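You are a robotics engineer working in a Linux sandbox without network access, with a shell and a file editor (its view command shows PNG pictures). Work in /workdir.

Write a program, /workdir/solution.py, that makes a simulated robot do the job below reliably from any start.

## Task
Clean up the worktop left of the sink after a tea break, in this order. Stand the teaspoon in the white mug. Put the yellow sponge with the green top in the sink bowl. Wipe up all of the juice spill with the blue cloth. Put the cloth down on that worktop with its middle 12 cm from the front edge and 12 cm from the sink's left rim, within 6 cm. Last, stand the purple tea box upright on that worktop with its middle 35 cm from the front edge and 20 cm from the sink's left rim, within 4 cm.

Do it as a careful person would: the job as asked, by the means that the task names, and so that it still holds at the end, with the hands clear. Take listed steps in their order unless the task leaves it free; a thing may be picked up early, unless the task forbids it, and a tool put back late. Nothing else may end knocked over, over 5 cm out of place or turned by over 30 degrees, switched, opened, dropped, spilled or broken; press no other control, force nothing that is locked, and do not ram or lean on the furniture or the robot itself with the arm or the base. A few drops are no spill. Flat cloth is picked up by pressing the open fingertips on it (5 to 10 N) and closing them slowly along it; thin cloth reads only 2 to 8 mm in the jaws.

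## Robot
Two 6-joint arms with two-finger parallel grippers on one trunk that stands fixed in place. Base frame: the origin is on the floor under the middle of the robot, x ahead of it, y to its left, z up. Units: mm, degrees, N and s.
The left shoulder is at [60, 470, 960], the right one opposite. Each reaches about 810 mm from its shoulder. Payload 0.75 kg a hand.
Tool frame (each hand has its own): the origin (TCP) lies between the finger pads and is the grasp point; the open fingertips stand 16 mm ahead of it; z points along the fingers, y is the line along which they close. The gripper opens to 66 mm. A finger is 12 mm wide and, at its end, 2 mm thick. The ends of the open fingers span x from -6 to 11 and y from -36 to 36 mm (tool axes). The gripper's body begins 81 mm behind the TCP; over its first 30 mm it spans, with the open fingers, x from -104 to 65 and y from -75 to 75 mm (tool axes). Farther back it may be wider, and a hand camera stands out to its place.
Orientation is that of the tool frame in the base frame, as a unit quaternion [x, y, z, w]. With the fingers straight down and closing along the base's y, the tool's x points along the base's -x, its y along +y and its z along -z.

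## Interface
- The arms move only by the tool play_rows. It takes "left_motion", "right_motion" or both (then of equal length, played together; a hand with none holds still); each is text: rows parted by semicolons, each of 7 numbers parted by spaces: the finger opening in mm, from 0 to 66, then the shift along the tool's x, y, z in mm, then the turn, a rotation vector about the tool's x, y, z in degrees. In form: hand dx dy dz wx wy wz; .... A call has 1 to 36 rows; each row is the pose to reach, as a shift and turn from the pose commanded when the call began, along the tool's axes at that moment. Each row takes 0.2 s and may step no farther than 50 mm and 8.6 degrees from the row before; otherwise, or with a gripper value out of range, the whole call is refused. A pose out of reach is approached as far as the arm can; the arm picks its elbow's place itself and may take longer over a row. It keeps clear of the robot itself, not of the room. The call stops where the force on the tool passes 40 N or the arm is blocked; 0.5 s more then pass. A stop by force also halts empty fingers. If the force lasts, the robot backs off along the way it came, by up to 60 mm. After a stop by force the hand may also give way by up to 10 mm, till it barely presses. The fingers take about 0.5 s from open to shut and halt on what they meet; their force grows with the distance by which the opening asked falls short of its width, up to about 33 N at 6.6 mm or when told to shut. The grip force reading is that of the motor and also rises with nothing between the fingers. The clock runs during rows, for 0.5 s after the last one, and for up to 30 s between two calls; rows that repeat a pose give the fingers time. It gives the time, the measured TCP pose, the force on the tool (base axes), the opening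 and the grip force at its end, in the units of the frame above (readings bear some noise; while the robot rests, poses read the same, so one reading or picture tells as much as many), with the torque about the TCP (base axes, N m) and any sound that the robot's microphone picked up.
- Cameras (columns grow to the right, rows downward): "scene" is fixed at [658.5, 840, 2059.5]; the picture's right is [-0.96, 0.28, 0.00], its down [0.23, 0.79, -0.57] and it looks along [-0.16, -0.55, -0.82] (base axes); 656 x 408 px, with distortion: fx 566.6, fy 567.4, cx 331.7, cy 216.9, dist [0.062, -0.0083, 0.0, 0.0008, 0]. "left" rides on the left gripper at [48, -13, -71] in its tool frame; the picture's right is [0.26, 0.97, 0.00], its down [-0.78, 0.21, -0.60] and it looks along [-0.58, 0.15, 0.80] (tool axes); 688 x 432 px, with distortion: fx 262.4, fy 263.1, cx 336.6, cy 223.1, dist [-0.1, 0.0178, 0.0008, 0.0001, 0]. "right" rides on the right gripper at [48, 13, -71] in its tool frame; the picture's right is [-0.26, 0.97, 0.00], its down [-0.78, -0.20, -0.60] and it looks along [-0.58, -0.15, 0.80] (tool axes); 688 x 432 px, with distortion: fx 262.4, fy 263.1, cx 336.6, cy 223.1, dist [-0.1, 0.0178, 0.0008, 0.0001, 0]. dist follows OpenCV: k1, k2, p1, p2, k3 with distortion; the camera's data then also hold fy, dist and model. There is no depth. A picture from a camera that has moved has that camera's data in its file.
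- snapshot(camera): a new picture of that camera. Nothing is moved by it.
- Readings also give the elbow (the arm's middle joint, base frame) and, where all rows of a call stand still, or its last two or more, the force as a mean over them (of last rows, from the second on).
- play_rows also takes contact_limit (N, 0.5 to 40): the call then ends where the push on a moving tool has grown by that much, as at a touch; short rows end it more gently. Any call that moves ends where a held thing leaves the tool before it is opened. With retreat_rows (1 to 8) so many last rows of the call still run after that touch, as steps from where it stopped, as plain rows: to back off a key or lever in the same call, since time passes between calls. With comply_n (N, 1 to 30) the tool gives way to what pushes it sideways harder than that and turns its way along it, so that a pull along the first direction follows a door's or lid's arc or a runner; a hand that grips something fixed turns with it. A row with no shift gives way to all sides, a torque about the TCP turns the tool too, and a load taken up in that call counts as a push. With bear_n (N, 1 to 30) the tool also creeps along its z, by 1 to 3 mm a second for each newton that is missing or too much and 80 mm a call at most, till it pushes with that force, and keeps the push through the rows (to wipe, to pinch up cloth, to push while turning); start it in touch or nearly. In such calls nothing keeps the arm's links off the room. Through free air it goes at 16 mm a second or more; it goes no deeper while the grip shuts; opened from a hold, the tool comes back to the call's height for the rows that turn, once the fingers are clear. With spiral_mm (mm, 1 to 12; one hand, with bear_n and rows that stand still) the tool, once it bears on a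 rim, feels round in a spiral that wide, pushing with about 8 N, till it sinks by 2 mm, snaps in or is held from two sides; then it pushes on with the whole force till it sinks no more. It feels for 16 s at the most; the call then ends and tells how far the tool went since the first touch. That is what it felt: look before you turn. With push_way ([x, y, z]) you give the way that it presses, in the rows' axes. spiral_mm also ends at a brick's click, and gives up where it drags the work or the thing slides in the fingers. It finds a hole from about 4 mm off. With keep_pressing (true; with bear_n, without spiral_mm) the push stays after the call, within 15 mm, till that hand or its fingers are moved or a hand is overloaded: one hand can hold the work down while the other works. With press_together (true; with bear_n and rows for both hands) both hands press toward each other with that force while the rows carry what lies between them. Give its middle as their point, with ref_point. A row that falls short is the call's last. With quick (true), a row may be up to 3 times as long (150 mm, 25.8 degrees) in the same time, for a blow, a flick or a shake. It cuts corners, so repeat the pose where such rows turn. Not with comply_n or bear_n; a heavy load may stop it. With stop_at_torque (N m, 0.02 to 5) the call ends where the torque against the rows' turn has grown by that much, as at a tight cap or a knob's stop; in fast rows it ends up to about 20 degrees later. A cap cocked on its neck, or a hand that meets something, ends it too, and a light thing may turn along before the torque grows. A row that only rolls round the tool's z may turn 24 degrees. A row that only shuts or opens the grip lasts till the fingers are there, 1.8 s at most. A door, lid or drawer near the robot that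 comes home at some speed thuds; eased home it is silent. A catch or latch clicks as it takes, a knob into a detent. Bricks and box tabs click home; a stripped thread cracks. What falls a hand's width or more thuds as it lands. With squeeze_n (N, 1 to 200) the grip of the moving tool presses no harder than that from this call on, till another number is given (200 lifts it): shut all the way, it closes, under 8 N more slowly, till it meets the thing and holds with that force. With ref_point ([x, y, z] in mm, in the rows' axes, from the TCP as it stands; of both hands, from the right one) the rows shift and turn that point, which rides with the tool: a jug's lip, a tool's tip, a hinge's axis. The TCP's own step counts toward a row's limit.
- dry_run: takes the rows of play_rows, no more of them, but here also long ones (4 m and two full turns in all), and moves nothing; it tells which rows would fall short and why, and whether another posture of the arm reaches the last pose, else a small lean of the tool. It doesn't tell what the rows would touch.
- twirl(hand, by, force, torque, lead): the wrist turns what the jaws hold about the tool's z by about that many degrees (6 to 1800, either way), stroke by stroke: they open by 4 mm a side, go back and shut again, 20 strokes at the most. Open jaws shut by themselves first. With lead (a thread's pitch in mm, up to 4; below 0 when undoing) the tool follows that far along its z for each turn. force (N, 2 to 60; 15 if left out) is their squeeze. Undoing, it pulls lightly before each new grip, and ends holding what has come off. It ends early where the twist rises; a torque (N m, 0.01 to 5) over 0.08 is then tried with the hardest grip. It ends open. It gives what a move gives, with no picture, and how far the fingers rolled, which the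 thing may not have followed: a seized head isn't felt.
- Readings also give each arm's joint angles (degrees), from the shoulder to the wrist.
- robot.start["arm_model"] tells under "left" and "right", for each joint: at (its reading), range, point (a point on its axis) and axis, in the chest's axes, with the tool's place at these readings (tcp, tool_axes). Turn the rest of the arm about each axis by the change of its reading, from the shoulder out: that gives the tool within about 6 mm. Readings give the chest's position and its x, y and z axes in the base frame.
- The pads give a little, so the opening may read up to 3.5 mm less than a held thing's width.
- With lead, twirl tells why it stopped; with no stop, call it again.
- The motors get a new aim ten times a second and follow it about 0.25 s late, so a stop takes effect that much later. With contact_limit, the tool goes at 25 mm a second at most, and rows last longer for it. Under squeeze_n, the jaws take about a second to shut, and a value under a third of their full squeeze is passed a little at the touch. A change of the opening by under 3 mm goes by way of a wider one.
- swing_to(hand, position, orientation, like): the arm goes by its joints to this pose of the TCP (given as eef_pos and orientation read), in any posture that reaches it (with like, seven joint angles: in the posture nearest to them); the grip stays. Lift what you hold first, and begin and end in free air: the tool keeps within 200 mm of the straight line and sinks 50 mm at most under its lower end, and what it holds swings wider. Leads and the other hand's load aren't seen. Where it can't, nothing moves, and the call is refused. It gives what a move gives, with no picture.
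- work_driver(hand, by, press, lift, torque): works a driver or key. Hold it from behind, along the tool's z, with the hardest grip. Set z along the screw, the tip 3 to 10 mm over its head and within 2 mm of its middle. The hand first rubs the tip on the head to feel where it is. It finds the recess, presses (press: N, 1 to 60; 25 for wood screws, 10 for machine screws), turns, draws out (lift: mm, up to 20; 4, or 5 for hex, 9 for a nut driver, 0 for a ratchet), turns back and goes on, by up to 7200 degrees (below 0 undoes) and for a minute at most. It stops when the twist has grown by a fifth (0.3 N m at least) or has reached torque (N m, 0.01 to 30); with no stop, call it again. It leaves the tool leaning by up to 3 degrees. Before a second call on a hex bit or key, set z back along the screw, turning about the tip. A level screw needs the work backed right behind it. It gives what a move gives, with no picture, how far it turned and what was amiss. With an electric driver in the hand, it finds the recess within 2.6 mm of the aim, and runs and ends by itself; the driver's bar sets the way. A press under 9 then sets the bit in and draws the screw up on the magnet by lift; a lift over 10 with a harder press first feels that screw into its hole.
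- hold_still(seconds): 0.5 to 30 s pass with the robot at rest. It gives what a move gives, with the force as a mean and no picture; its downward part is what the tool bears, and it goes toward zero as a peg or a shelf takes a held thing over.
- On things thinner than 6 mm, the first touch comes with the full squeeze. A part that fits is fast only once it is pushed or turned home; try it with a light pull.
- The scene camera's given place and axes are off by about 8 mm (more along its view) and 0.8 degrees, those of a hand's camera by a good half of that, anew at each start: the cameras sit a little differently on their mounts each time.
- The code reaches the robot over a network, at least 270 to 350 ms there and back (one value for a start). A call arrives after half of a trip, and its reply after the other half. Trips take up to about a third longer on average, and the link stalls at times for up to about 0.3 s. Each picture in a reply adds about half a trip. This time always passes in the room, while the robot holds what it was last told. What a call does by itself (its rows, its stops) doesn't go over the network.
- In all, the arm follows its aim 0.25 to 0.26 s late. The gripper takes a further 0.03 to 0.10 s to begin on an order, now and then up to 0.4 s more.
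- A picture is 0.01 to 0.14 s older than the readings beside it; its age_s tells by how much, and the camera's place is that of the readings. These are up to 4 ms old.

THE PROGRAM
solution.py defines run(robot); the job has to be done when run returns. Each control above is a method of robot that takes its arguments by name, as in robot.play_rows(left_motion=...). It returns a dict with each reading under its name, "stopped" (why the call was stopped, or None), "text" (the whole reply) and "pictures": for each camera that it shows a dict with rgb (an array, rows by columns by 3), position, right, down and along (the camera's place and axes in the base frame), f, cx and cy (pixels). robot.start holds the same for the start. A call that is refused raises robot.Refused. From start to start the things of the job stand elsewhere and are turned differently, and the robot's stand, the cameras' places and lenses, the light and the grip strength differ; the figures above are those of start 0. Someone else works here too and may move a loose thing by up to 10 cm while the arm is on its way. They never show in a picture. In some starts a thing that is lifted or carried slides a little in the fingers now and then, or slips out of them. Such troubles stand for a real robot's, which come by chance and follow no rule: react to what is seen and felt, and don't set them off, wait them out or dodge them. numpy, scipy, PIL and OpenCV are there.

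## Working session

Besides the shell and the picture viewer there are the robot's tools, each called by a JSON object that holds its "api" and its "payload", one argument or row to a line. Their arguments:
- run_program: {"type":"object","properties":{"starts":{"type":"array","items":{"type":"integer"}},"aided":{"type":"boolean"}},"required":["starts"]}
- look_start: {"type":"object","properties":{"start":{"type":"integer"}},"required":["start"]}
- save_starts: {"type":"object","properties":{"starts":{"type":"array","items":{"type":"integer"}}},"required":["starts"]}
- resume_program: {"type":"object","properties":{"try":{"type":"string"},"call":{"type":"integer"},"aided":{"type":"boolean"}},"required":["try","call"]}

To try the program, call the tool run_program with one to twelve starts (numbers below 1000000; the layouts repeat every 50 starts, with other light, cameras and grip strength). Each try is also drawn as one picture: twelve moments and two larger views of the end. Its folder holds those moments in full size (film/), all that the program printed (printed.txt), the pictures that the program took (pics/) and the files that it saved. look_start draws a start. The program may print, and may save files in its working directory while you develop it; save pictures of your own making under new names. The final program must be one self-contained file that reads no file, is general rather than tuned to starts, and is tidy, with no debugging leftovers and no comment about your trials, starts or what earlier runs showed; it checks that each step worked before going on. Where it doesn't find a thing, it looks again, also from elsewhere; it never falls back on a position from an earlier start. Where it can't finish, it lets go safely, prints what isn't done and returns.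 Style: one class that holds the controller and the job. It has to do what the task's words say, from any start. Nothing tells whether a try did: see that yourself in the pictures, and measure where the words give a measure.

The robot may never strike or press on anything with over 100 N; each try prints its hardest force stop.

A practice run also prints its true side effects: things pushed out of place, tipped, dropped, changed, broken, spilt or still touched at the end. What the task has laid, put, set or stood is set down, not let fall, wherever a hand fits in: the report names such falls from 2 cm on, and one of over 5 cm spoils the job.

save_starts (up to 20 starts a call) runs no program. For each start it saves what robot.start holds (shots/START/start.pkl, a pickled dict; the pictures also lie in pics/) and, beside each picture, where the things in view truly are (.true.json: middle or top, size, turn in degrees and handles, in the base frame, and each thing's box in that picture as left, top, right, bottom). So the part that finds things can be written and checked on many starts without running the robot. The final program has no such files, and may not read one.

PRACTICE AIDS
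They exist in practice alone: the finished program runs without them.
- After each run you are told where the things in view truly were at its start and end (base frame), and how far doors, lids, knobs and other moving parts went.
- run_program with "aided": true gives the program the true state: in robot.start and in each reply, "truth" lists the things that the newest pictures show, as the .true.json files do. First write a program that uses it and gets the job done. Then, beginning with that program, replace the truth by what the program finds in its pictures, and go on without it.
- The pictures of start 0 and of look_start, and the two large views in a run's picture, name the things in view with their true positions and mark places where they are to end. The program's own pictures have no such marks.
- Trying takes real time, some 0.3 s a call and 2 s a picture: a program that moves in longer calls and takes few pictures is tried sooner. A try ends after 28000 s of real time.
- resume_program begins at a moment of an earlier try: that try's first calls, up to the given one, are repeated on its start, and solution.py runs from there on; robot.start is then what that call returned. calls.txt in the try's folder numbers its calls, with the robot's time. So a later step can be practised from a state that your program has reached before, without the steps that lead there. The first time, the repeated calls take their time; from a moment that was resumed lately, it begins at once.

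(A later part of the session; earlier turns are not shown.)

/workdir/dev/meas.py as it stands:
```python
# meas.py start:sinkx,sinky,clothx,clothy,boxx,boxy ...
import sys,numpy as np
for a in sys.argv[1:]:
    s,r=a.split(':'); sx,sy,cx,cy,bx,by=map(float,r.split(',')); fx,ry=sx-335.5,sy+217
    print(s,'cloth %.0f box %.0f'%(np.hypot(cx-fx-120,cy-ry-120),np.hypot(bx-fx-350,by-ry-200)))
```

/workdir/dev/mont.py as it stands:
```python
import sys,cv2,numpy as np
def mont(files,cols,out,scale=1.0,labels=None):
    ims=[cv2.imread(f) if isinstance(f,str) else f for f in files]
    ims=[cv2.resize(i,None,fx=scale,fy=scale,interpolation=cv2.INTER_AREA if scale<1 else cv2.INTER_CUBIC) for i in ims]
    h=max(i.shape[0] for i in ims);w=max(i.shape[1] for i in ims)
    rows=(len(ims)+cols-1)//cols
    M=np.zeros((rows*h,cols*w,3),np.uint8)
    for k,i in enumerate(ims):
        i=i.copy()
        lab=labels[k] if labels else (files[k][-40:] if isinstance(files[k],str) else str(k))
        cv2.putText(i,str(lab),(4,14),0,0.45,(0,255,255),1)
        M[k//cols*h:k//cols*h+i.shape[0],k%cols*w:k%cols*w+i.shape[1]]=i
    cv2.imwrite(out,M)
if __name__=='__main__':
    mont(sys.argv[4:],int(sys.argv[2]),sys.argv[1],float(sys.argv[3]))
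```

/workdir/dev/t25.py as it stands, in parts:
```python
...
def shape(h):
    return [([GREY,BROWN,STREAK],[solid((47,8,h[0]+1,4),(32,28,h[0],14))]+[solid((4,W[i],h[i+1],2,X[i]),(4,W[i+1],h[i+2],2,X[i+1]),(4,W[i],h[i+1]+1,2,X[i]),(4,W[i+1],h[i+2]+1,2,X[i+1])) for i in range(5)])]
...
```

View /workdir/v/a.jpg

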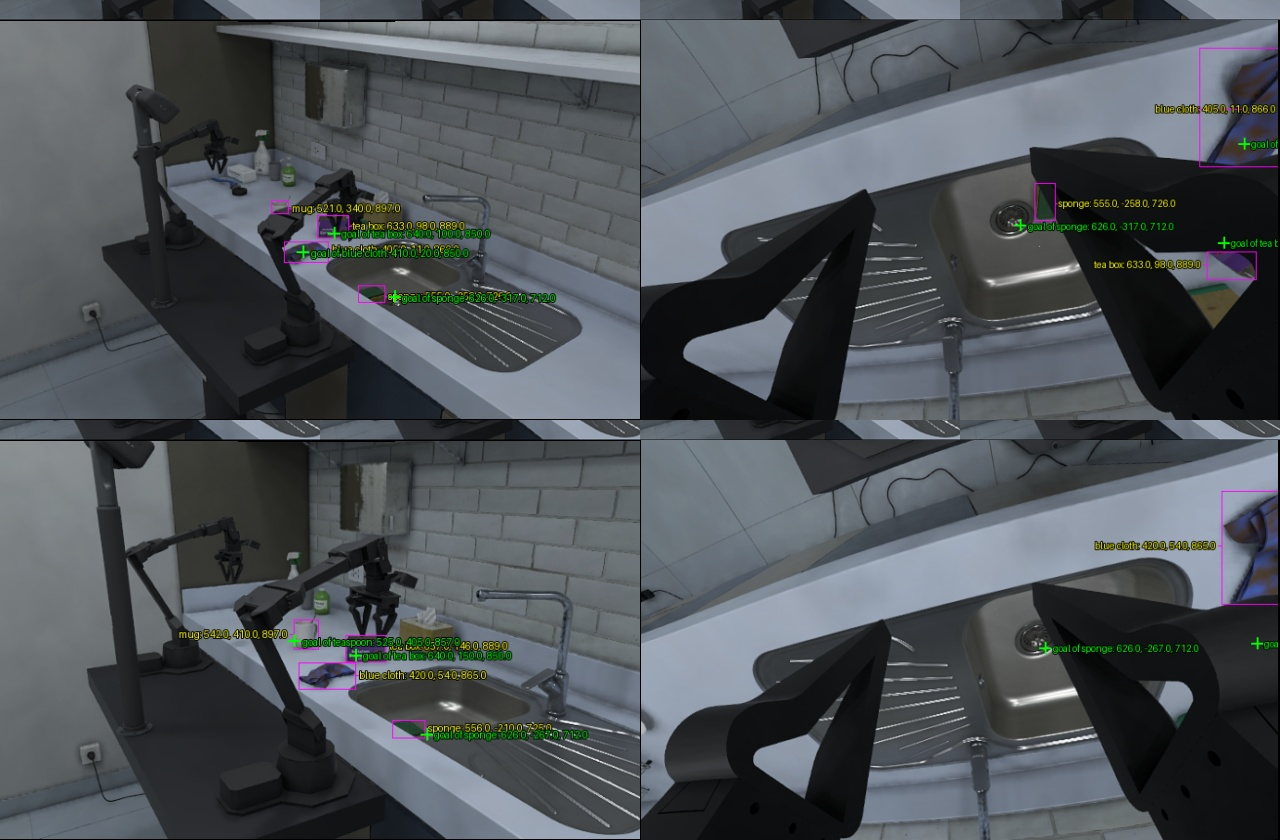

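{"api": "run_program", "payload": {
  "starts": [434,435,436,437,438,439,440,441,442,443,444,445]
}}

```text
start 434: the program ran to its end; ended at 497 s after 276 calls; force stops 0; side effects: none; picture: runs/040_start434/film.png
truly, at the start (base frame, mm): teaspoon middle [421.0, 217.0, 857.0], turned 84.0 degrees; mug white top [535.0, 256.0, 857.0], turned -23.0 degrees; sponge middle [347.0, 22.0, 866.0]; sink bowl top [625.0, -317.0, 712.0], turned -90.0 degrees; blue cloth middle [344.0, -203.0, 856.0], its own corners [[295.0, -90.0, 851.0], [297.0, -108.0, 860.0], [311.0, -93.0, 857.0], [309.0, -98.0, 855.0]], 27% lying open; tea box middle [329.0, 172.0, 889.0], turned -79.0 degrees; mug middle [552.0, 249.0, 897.0], turned -23.0 degrees
truly, at the end (base frame, mm): teaspoon middle [554.0, 245.0, 921.0], turned 158.0 degrees; mug white top [535.0, 256.0, 857.0], turned -23.0 degrees; sponge middle [556.0, -257.0, 726.0]; sink bowl top [625.0, -317.0, 712.0], turned -90.0 degrees; blue cloth middle [412.0, 13.0, 865.0], its own corners [[335.0, -66.0, 854.0], [334.0, -49.0, 887.0], [323.0, -50.0, 882.0], [333.0, -52.0, 880.0]], 21% lying open; tea box middle [631.0, 88.0, 889.0], turned -3.0 degrees; mug middle [552.0, 249.0, 897.0], turned -23.0 degrees
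truly, parts that move: left sink cupboard door turns from 0 (shut) to 105 (open) degrees: 0 at the start, 0 to 0 on the way, 0 at the end; tap spout turns from 0 (shut) to 100 (open) degrees: 0 at the start, 0 to 0 on the way, 0 at the end; tap lever turns from 0 (shut) to 24 (open) degrees: -0 at the start, -0 to -0 on the way, -0 at the end
stand the tea box at its place: the left arm was stopped: stopped in row 8 (left hand): the held thing left the tool; the commanded pose is now the measured one
The job is done.

start 435: the program ran to its end; ended at 400 s after 221 calls; force stops 0; side effects: none; picture: runs/040_start435/film.png
truly, at the start (base frame, mm): teaspoon middle [496.0, 225.0, 857.0], turned 174.0 degrees; mug white top [608.0, 362.0, 857.0], turned -161.0 degrees; sponge middle [328.0, 82.0, 866.0]; sink bowl top [626.0, -267.0, 712.0], turned -90.0 degrees; blue cloth middle [344.0, -153.0, 856.0], its own corners [[295.0, -40.0, 851.0], [297.0, -58.0, 860.0], [311.0, -43.0, 857.0], [309.0, -48.0, 855.0]], 27% lying open; tea box middle [356.0, 236.0, 889.0], turned 94.0 degrees; mug middle [591.0, 356.0, 897.0], turned -161.0 degrees
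truly, at the end (base frame, mm): teaspoon middle [623.0, 352.0, 919.0], turned 154.0 degrees; mug white top [608.0, 362.0, 857.0], turned -161.0 degrees; sponge middle [574.0, -209.0, 741.0]; sink bowl top [626.0, -267.0, 712.0], turned -90.0 degrees; blue cloth middle [409.0, 63.0, 863.0], its own corners [[313.0, -7.0, 859.0], [319.0, 13.0, 878.0], [306.0, 21.0, 870.0], [315.0, 15.0, 871.0]], 23% lying open; tea box middle [635.0, 150.0, 889.0], turned 150.0 degrees; mug middle [591.0, 356.0, 897.0], turned -161.0 degrees
truly, parts that move: tap spout turns from 0 (shut) to 100 (open) degrees: 0 at the start, 0 to 0 on the way, 0 at the end; tap lever turns from 0 (shut) to 24 (open) degrees: -0 at the start, -0 to -0 on the way, -0 at the end
The job is done.

start 436: the program ran to its end; ended at 383 s after 216 calls; force stops 0; side effects: none; picture: runs/040_start436/film.png
truly, at the start (base frame, mm): teaspoon middle [516.0, 150.0, 857.0], turned -168.0 degrees; sponge middle [319.0, -33.0, 866.0]; sink bowl top [625.0, -317.0, 712.0], turned -90.0 degrees; blue cloth middle [344.0, -203.0, 856.0], its own corners [[295.0, -90.0, 851.0], [297.0, -108.0, 860.0], [311.0, -93.0, 857.0], [309.0, -98.0, 855.0]], 27% lying open; left worktop top [638.0, 530.0, 850.0], turned -90.0 degrees; tea box middle [325.0, 139.0, 889.0], turned -71.0 degrees; mug middle [450.0, 346.0, 897.0], turned -161.0 degrees
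truly, at the end (base frame, mm): sponge middle [564.0, -275.0, 725.0]; sink bowl top [625.0, -317.0, 712.0], turned -90.0 degrees; blue cloth middle [421.0, 18.0, 864.0], its own corners [[463.0, 126.0, 868.0], [469.0, 106.0, 885.0], [488.0, 108.0, 883.0], [479.0, 106.0, 881.0]], 22% lying open; left worktop top [638.0, 530.0, 850.0], turned -90.0 degrees; tea box middle [633.0, 101.0, 889.0], turned -33.0 degrees; mug middle [450.0, 346.0, 897.0], turned -161.0 degrees
truly, parts that move: tap lever turns from 0 (shut) to 24 (open) degrees: -0 at the start, -0 to -0 on the way, -0 at the end; left sink cupboard door turns from 0 (shut) to 105 (open) degrees: 0 at the start, 0 to 0 on the way, 0 at the end; tap spout turns from 0 (shut) to 100 (open) degrees: 0 at the start, 0 to 0 on the way, 0 at the end
The job is done.

start 437: the program ran to its end; ended at 418 s after 221 calls; force stops 0; side effects: none; picture: runs/040_start437/film.png
truly, at the start (base frame, mm): teaspoon middle [482.0, 124.0, 857.0], turned 166.0 degrees; mug white top [559.0, 320.0, 857.0], turned -116.0 degrees; sponge middle [438.0, 2.0, 866.0]; sink bowl top [625.0, -317.0, 712.0], turned -90.0 degrees; blue cloth middle [344.0, -203.0, 856.0], its own corners [[295.0, -90.0, 851.0], [297.0, -108.0, 860.0], [311.0, -93.0, 857.0], [309.0, -98.0, 855.0]], 27% lying open; left worktop top [638.0, 530.0, 850.0], turned -90.0 degrees; tea box middle [360.0, 156.0, 889.0], turned 92.0 degrees; mug middle [551.0, 304.0, 897.0], turned -116.0 degrees
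truly, at the end (base frame, mm): teaspoon middle [575.0, 308.0, 919.0], turned 147.0 degrees; mug white top [559.0, 320.0, 857.0], turned -115.0 degrees; sponge middle [554.0, -267.0, 725.0]; sink bowl top [625.0, -317.0, 712.0], turned -90.0 degrees; blue cloth middle [399.0, 14.0, 871.0], its own corners [[324.0, -53.0, 866.0], [325.0, -34.0, 892.0], [310.0, -31.0, 888.0], [319.0, -31.0, 885.0]], 16% lying open; left worktop top [638.0, 530.0, 850.0], turned -90.0 degrees; tea box middle [633.0, 105.0, 889.0], turned 146.0 degrees; mug middle [551.0, 304.0, 897.0], turned -115.0 degrees
truly, parts that move: tap spout turns from 0 (shut) to 100 (open) degrees: 0 at the start, 0 to 0 on the way, 0 at the end; tap lever turns from 0 (shut) to 24 (open) degrees: -0 at the start, -0 to -0 on the way, -0 at the end
The job is done.

start 438: the program ran to its end; ended at 523 s after 287 calls; force stops 0; side effects: none; picture: runs/040_start438/film.png
truly, at the start (base frame, mm): teaspoon middle [445.0, 38.0, 857.0], turned 94.0 degrees; mug white top [535.0, 394.0, 857.0], turned 52.0 degrees; sponge middle [345.0, 27.0, 866.0]; sink bowl top [625.0, -317.0, 712.0], turned -90.0 degrees; blue cloth middle [344.0, -203.0, 856.0], its own corners [[295.0, -90.0, 851.0], [297.0, -108.0, 860.0], [311.0, -93.0, 857.0], [309.0, -98.0, 855.0]], 27% lying open; tea box middle [321.0, 173.0, 889.0], turned -88.0 degrees; mug middle [546.0, 408.0, 897.0], turned 52.0 degrees
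truly, at the end (base frame, mm): sponge middle [557.0, -265.0, 725.0]; sink bowl top [625.0, -317.0, 712.0], turned -90.0 degrees; blue cloth middle [413.0, 3.0, 865.0], its own corners [[325.0, -67.0, 862.0], [328.0, -47.0, 894.0], [314.0, -43.0, 892.0], [325.0, -50.0, 888.0]], 21% lying open; tea box middle [635.0, 95.0, 889.0], turned -33.0 degrees
truly, parts that move: tap lever turns from 0 (shut) to 24 (open) degrees: -0 at the start, -0 to -0 on the way, -0 at the end; left sink cupboard door turns from 0 (shut) to 105 (open) degrees: 0 at the start, 0 to 0 on the way, 0 at the end; tap spout turns from 0 (shut) to 100 (open) degrees: 0 at the start, 0 to 0 on the way, 0 at the end
stand the teaspoon in the mug: the spoon has to be gripped anew to go into the mug
The job is done.

start 439: the program ran to its end; ended at 406 s after 221 calls; force stops 0; side effects: none; picture: runs/040_start439/film.png
truly, at the start (base frame, mm): teaspoon middle [547.0, 143.0, 857.0], turned -18.0 degrees; sponge middle [445.0, 3.0, 866.0]; sink bowl top [625.0, -317.0, 712.0], turned -90.0 degrees; blue cloth middle [344.0, -203.0, 856.0], its own corners [[295.0, -90.0, 851.0], [297.0, -108.0, 860.0], [311.0, -93.0, 857.0], [309.0, -98.0, 855.0]], 27% lying open; left worktop top [638.0, 530.0, 850.0], turned -90.0 degrees; tea box middle [339.0, 161.0, 889.0], turned 60.0 degrees; sink plug middle [610.0, 817.0, 873.0], turned -90.0 degrees; dish brush middle [615.0, 1002.0, 870.0], turned -85.0 degrees
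truly, at the end (base frame, mm): teaspoon middle [605.0, 368.0, 920.0], turned 136.0 degrees; sponge middle [555.0, -263.0, 742.0]; sink bowl top [625.0, -317.0, 712.0], turned -90.0 degrees; blue cloth middle [401.0, 17.0, 865.0], its own corners [[437.0, 126.0, 860.0], [446.0, 109.0, 887.0], [462.0, 111.0, 884.0], [455.0, 110.0, 883.0]], 21% lying open; left worktop top [638.0, 530.0, 850.0], turned -90.0 degrees; tea box middle [633.0, 101.0, 889.0], turned 147.0 degrees; mug middle [605.0, 374.0, 897.0], turned -15.0 degrees
truly, parts that move: tap lever turns from 0 (shut) to 24 (open) degrees: -0 at the start, -0 to -0 on the way, -0 at the end; left sink cupboard door turns from 0 (shut) to 105 (open) degrees: 0 at the start, 0 to 0 on the way, 0 at the end; tap spout turns from 0 (shut) to 100 (open) degrees: 0 at the start, 0 to 0 on the way, 0 at the end
The job is done.

start 440: the program ran to its end; ended at 409 s after 225 calls; force stops 0; side effects: none; picture: runs/040_start440/film.png
truly, at the start (base frame, mm): teaspoon middle [535.0, 238.0, 857.0], turned -167.0 degrees; sponge middle [357.0, 42.0, 866.0]; sink bowl top [626.0, -267.0, 712.0], turned -90.0 degrees; blue cloth middle [344.0, -153.0, 856.0], its own corners [[295.0, -40.0, 851.0], [297.0, -58.0, 860.0], [311.0, -43.0, 857.0], [309.0, -48.0, 855.0]], 27% lying open; tea box middle [332.0, 235.0, 889.0], turned -95.0 degrees; mug middle [461.0, 430.0, 897.0], turned 73.0 degrees
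truly, at the end (base frame, mm): teaspoon middle [467.0, 397.0, 920.0], turned 113.0 degrees; sponge middle [555.0, -213.0, 725.0]; sink bowl top [626.0, -267.0, 712.0], turned -90.0 degrees; blue cloth middle [409.0, 61.0, 862.0], its own corners [[300.0, 8.0, 851.0], [314.0, 24.0, 861.0], [302.0, 33.0, 854.0], [308.0, 26.0, 854.0]], 24% lying open; tea box middle [634.0, 150.0, 889.0], turned -29.0 degrees; mug middle [461.0, 430.0, 897.0], turned 74.0 degrees
truly, parts that move: tap spout turns from 0 (shut) to 100 (open) degrees: 0 at the start, 0 to 0 on the way, 0 at the end; tap lever turns from 0 (shut) to 24 (open) degrees: -0 at the start, -0 to -0 on the way, -0 at the end; left sink cupboard door turns from 0 (shut) to 105 (open) degrees: 0 at the start, 0 to 0 on the way, 0 at the end
The job is done.

start 441: the program ran to its end; ended at 415 s after 227 calls; force stops 0; side effects: none; picture: runs/040_start441/film.png
truly, at the start (base frame, mm): teaspoon middle [451.0, 137.0, 857.0], turned -123.0 degrees; mug white top [513.0, 382.0, 857.0], turned -51.0 degrees; sponge middle [333.0, 26.0, 866.0]; sink bowl top [625.0, -317.0, 712.0], turned -90.0 degrees; blue cloth middle [344.0, -203.0, 856.0], its own corners [[295.0, -90.0, 851.0], [297.0, -108.0, 860.0], [311.0, -93.0, 857.0], [309.0, -98.0, 855.0]], 27% lying open; left worktop top [638.0, 530.0, 850.0], turned -90.0 degrees; tea box middle [314.0, 188.0, 889.0], turned 83.0 degrees; mug middle [524.0, 368.0, 897.0], turned -51.0 degrees
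truly, at the end (base frame, mm): teaspoon middle [532.0, 377.0, 920.0], turned 164.0 degrees; mug white top [513.0, 382.0, 857.0], turned -51.0 degrees; sponge middle [557.0, -262.0, 725.0]; sink bowl top [625.0, -317.0, 712.0], turned -90.0 degrees; blue cloth middle [409.0, 15.0, 864.0], its own corners [[312.0, -35.0, 851.0], [315.0, -15.0, 896.0], [301.0, -10.0, 893.0], [308.0, -14.0, 890.0]], 22% lying open; left worktop top [638.0, 530.0, 850.0], turned -90.0 degrees; tea box middle [637.0, 101.0, 889.0], turned -33.0 degrees; mug middle [524.0, 368.0, 897.0], turned -51.0 degrees
truly, parts that move: tap lever turns from 0 (shut) to 24 (open) degrees: -0 at the start, -0 to -0 on the way, -0 at the end; tap spout turns from 0 (shut) to 100 (open) degrees: 0 at the start, 0 to 0 on the way, 0 at the end
The job is done.

start 442: the program ran to its end; ended at 400 s after 217 calls; force stops 0; side effects: none; picture: runs/040_start442/film.png
truly, at the start (base frame, mm): teaspoon middle [453.0, 118.0, 857.0], turned -3.0 degrees; mug white top [610.0, 303.0, 857.0], turned -175.0 degrees; sponge middle [384.0, 14.0, 866.0]; sink bowl top [626.0, -267.0, 712.0], turned -90.0 degrees; blue cloth middle [344.0, -153.0, 856.0], its own corners [[295.0, -40.0, 851.0], [297.0, -58.0, 860.0], [311.0, -43.0, 857.0], [309.0, -48.0, 855.0]], 27% lying open; left worktop top [638.0, 580.0, 850.0], turned -90.0 degrees; tea box middle [373.0, 203.0, 889.0], turned -171.0 degrees; mug middle [592.0, 301.0, 897.0], turned -175.0 degrees
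truly, at the end (base frame, mm): teaspoon middle [627.0, 292.0, 920.0], turned 146.0 degrees; mug white top [610.0, 303.0, 857.0], turned -175.0 degrees; sponge middle [549.0, -220.0, 742.0]; sink bowl top [626.0, -267.0, 712.0], turned -90.0 degrees; blue cloth middle [411.0, 61.0, 864.0], its own corners [[305.0, 7.0, 851.0], [316.0, 20.0, 873.0], [304.0, 33.0, 863.0], [311.0, 25.0, 864.0]], 22% lying open; left worktop top [638.0, 580.0, 850.0], turned -90.0 degrees; tea box middle [633.0, 150.0, 889.0], turned -179.0 degrees
truly, parts that move: tap spout turns from 0 (shut) to 100 (open) degrees: 0 at the start, 0 to 0 on the way, 0 at the end; tap lever turns from 0 (shut) to 24 (open) degrees: -0 at the start, -0 to -0 on the way, -0 at the end
The job is done.

start 443: the program ran to its end; ended at 406 s after 217 calls; force stops 0; side effects: none; picture: runs/040_start443/film.png
truly, at the start (base frame, mm): teaspoon middle [536.0, 196.0, 857.0], turned -19.0 degrees; mug white top [434.0, 354.0, 857.0], turned -169.0 degrees; sponge middle [477.0, -57.0, 866.0]; sink bowl top [625.0, -317.0, 712.0], turned -90.0 degrees; blue cloth middle [344.0, -203.0, 856.0], its own corners [[295.0, -90.0, 851.0], [297.0, -108.0, 860.0], [311.0, -93.0, 857.0], [309.0, -98.0, 855.0]], 27% lying open; left worktop top [638.0, 530.0, 850.0], turned -90.0 degrees; tea box middle [340.0, 141.0, 889.0], turned 154.0 degrees; mug middle [417.0, 350.0, 897.0], turned -169.0 degrees
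truly, at the end (base frame, mm): mug white top [434.0, 354.0, 857.0], turned -169.0 degrees; sponge middle [556.0, -262.0, 725.0]; sink bowl top [625.0, -317.0, 712.0], turned -90.0 degrees; blue cloth middle [400.0, 9.0, 865.0], its own corners [[300.0, -46.0, 872.0], [307.0, -29.0, 888.0], [293.0, -19.0, 883.0], [300.0, -23.0, 883.0]], 20% lying open; left worktop top [638.0, 530.0, 850.0], turned -90.0 degrees; tea box middle [633.0, 101.0, 889.0], turned 147.0 degrees; mug middle [417.0, 350.0, 897.0], turned -169.0 degrees
truly, parts that move: tap lever turns from 0 (shut) to 24 (open) degrees: -0 at the start, -0 to -0 on the way, -0 at the end; tap spout turns from 0 (shut) to 100 (open) degrees: 0 at the start, 0 to 0 on the way, 0 at the end
The job is done.

start 444: the program ran to its end; ended at 385 s after 212 calls; force stops 0; side effects: none; picture: runs/040_start444/film.png
truly, at the start (base frame, mm): teaspoon middle [498.0, 94.0, 857.0], turned -107.0 degrees; sponge middle [380.0, 77.0, 866.0]; sink bowl top [675.0, -267.0, 712.0], turned -90.0 degrees; blue cloth middle [394.0, -153.0, 856.0], its own corners [[345.0, -40.0, 851.0], [347.0, -58.0, 860.0], [361.0, -43.0, 857.0], [359.0, -48.0, 855.0]], 27% lying open; tea box middle [421.0, 227.0, 889.0], turned 5.0 degrees; mug middle [411.0, 381.0, 897.0], turned 172.0 degrees
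truly, at the end (base frame, mm): teaspoon middle [439.0, 364.0, 919.0], turned 120.0 degrees; sponge middle [609.0, -283.0, 724.0]; sink bowl top [675.0, -267.0, 712.0], turned -90.0 degrees; blue cloth middle [462.0, 59.0, 862.0], its own corners [[340.0, 68.0, 851.0], [359.0, 73.0, 866.0], [354.0, 91.0, 858.0], [356.0, 80.0, 858.0]], 23% lying open; tea box middle [685.0, 146.0, 889.0], turned -27.0 degrees; mug middle [411.0, 381.0, 897.0], turned 172.0 degrees
truly, parts that move: tap lever turns from 0 (shut) to 24 (open) degrees: -0 at the start, -0 to -0 on the way, -0 at the end; tap spout turns from 0 (shut) to 100 (open) degrees: 0 at the start, 0 to 0 on the way, 0 at the end
The job is done.

start 445: the program ran to its end; ended at 403 s after 217 calls; force stops 0; side effects: none; picture: runs/040_start445/film.png
truly, at the start (base frame, mm): teaspoon middle [509.0, 138.0, 857.0], turned -98.0 degrees; mug white top [508.0, 395.0, 857.0], turned 44.0 degrees; sponge middle [498.0, -39.0, 866.0]; sink bowl top [626.0, -317.0, 712.0], turned -90.0 degrees; blue cloth middle [344.0, -203.0, 856.0], its own corners [[295.0, -90.0, 851.0], [297.0, -108.0, 860.0], [311.0, -93.0, 857.0], [309.0, -98.0, 855.0]], 27% lying open; tea box middle [359.0, 130.0, 889.0], turned 38.0 degrees; mug middle [521.0, 407.0, 897.0], turned 44.0 degrees
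truly, at the end (base frame, mm): teaspoon middle [528.0, 385.0, 921.0], turned 158.0 degrees; mug white top [508.0, 395.0, 857.0], turned 44.0 degrees; sponge middle [552.0, -259.0, 725.0]; sink bowl top [626.0, -317.0, 712.0], turned -90.0 degrees; blue cloth middle [410.0, -18.0, 860.0], its own corners [[293.0, 25.0, 851.0], [316.0, 22.0, 859.0], [312.0, 37.0, 856.0], [312.0, 31.0, 854.0]], 26% lying open; tea box middle [634.0, 98.0, 889.0], turned -33.0 degrees; mug middle [521.0, 407.0, 897.0], turned 44.0 degrees
truly, parts that move: tap lever turns from 0 (shut) to 24 (open) degrees: -0 at the start, -0 to -0 on the way, -0 at the end; tap spout turns from 0 (shut) to 100 (open) degrees: 0 at the start, 0 to 0 on the way, 0 at the end
The job is done.
```

```bash
cd /workdir
python3 dev/meas.py 434:625,-317,412,13,631,88 435:626,-267,409,63,635,150 436:625,-317,421,18,633,101 437:625,-317,399,14,633,105 438:625,-317,413,3,635,95 439:625,-317,401,17,633,101 440:626,-267,409,61,634,150 441:625,-317,409,15,637,101 442:626,-267,411,61,633,150 443:625,-317,400,9,633,101 444:675,-267,462,59,685,146 445:626,-317,410,-18,634,98 | tr '\n' ';'
export FAR=444
O=a python3 dev/fin.py 040 434:535,256,-317 435:608,362,-267 436:467,352,-317 437:559,320,-317 438:535,394,-317 439:588,379,-317; O=b python3 dev/fin.py 040 440:456,413,-267 441:513,382,-317 442:610,303,-267 443:434,354,-317 444:429,378,-267 445:508,395,-317
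python3 -c "
import cv2,numpy as np,glob
a=np.hstack([cv2.imread('v/a.jpg'),cv2.imread('v/b.jpg')]); cv2.imwrite('v/c.jpg',cv2.resize(a,None,fx=.62,fy=.62,interpolation=cv2.INTER_AREA))
I=[cv2.imread(sorted(glob.glob(f'runs/{s}/film/*.png'))[-1]) for s in ('039_start423','039_start432','040_start436','040_start438','040_start443')]
print([i.shape for i in I])
h,w=I[0].shape[:2]
I=[cv2.resize((255*(i[int(h*.33):int(h*.63),int(w*.33):int(w*.63)]/200).clip(0,1)).astype(np.uint8),(576,360),interpolation=cv2.INTER_CUBIC) for i in I]; I.append(0*I[0])
cv2.imwrite('v/d.jpg',np.vstack([np.hstack(I[:3]),np.hstack(I[3:])]))"
```

```text
434 cloth 7 box 15;435 cloth 7 box 6;436 cloth 12 box 7;437 cloth 12 box 8;438 cloth 17 box 7;439 cloth 9 box 7;440 cloth 9 box 6;441 cloth 5 box 3;442 cloth 9 box 8;443 cloth 15 box 7;444 cloth 11 box 6;445 cloth 38 box 7;[(400, 640, 3), (400, 640, 3), (400, 640, 3), (400, 640, 3), (400, 640, 3)]
```

View /workdir/v/c.jpg

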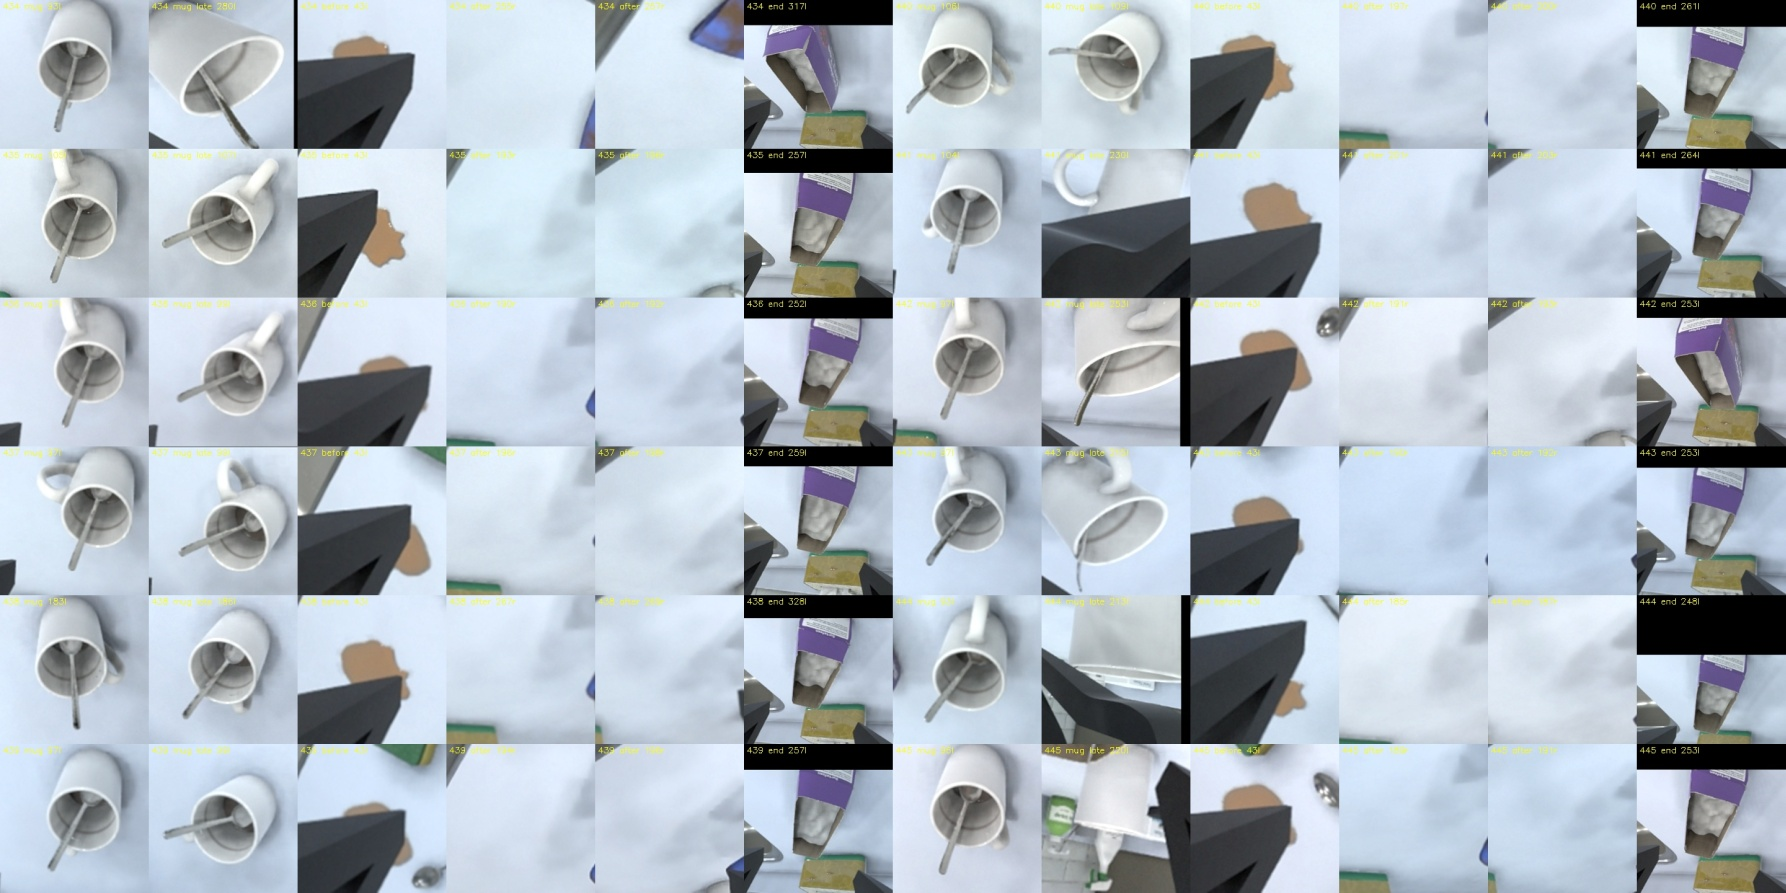

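View /workdir/v/d.jpg

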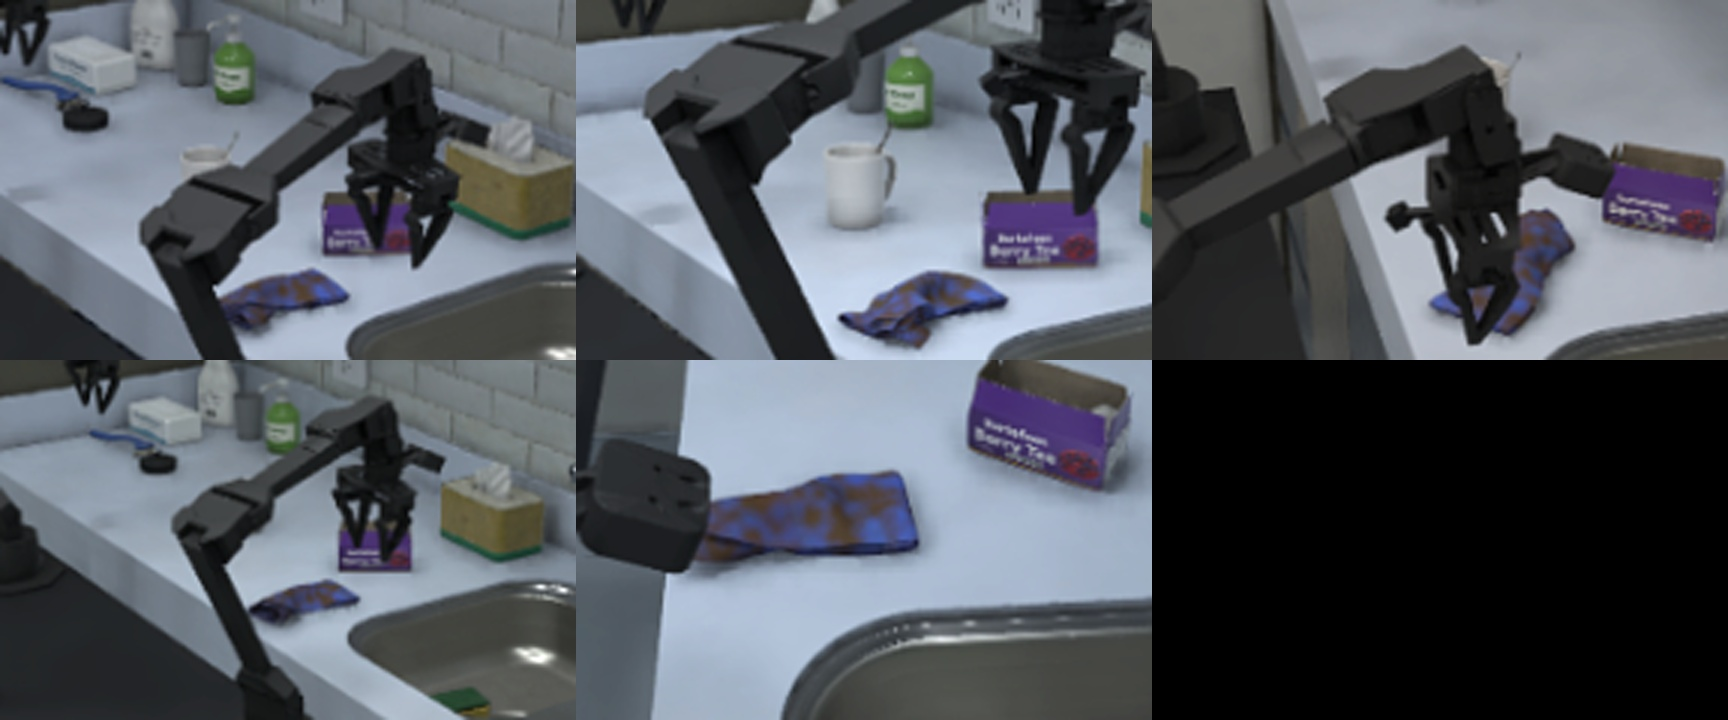

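```bash
cd /workdir && python3 -c "
import cv2,numpy as np,glob
F=sorted(glob.glob('runs/040_start438/film/*.png'))[-4:-1]+sorted(glob.glob('runs/040_start443/film/*.png'))[-1:]
print(F)
I=[cv2.imread(f) for f in F]
I=[cv2.resize((255*(i[y:y+150,x:x+240]/200).clip(0,1)).astype(np.uint8),(640,400),interpolation=cv2.INTER_CUBIC) for i,(x,y) in zip(I,[(180,120)]*3+[(180,20)])]
cv2.imwrite('v/d.jpg',np.vstack([np.hstack(I[:2]),np.hstack(I[2:])]))"
cmp solution.py dev/final_v10.py && cmp solution.py runs/040_start445/solution.py && cmp solution.py runs/037_start400/solution.py && echo identical; python3 -m py_compile solution.py && echo compiles; grep -n -E "open\(|truth|pickle|imwrite|imread|note\(|\.save|np\.load" solution.py; grep -n "print(" solution.py; rm -rf __pycache__
```

```text
['runs/040_start438/film/08_282s.png', 'runs/040_start438/film/09_352s.png', 'runs/040_start438/film/10_436s.png', 'runs/040_start443/film/11_406s.png']
identical
compiles
1149:            print(f"{words}: {error}")
1371:        print("Not done: " + "; ".join(words for words, _ in steps) if steps else "The job is done.")
```

View /workdir/v/d.jpg

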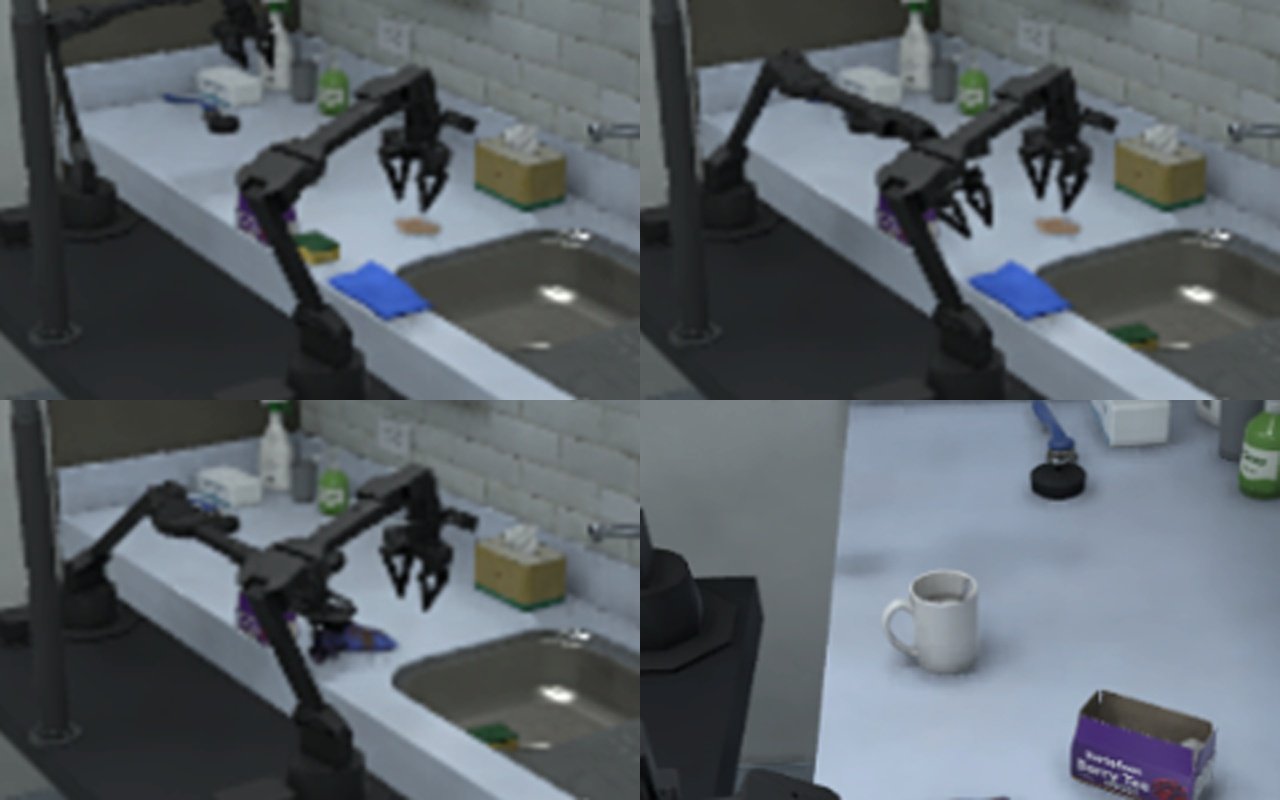

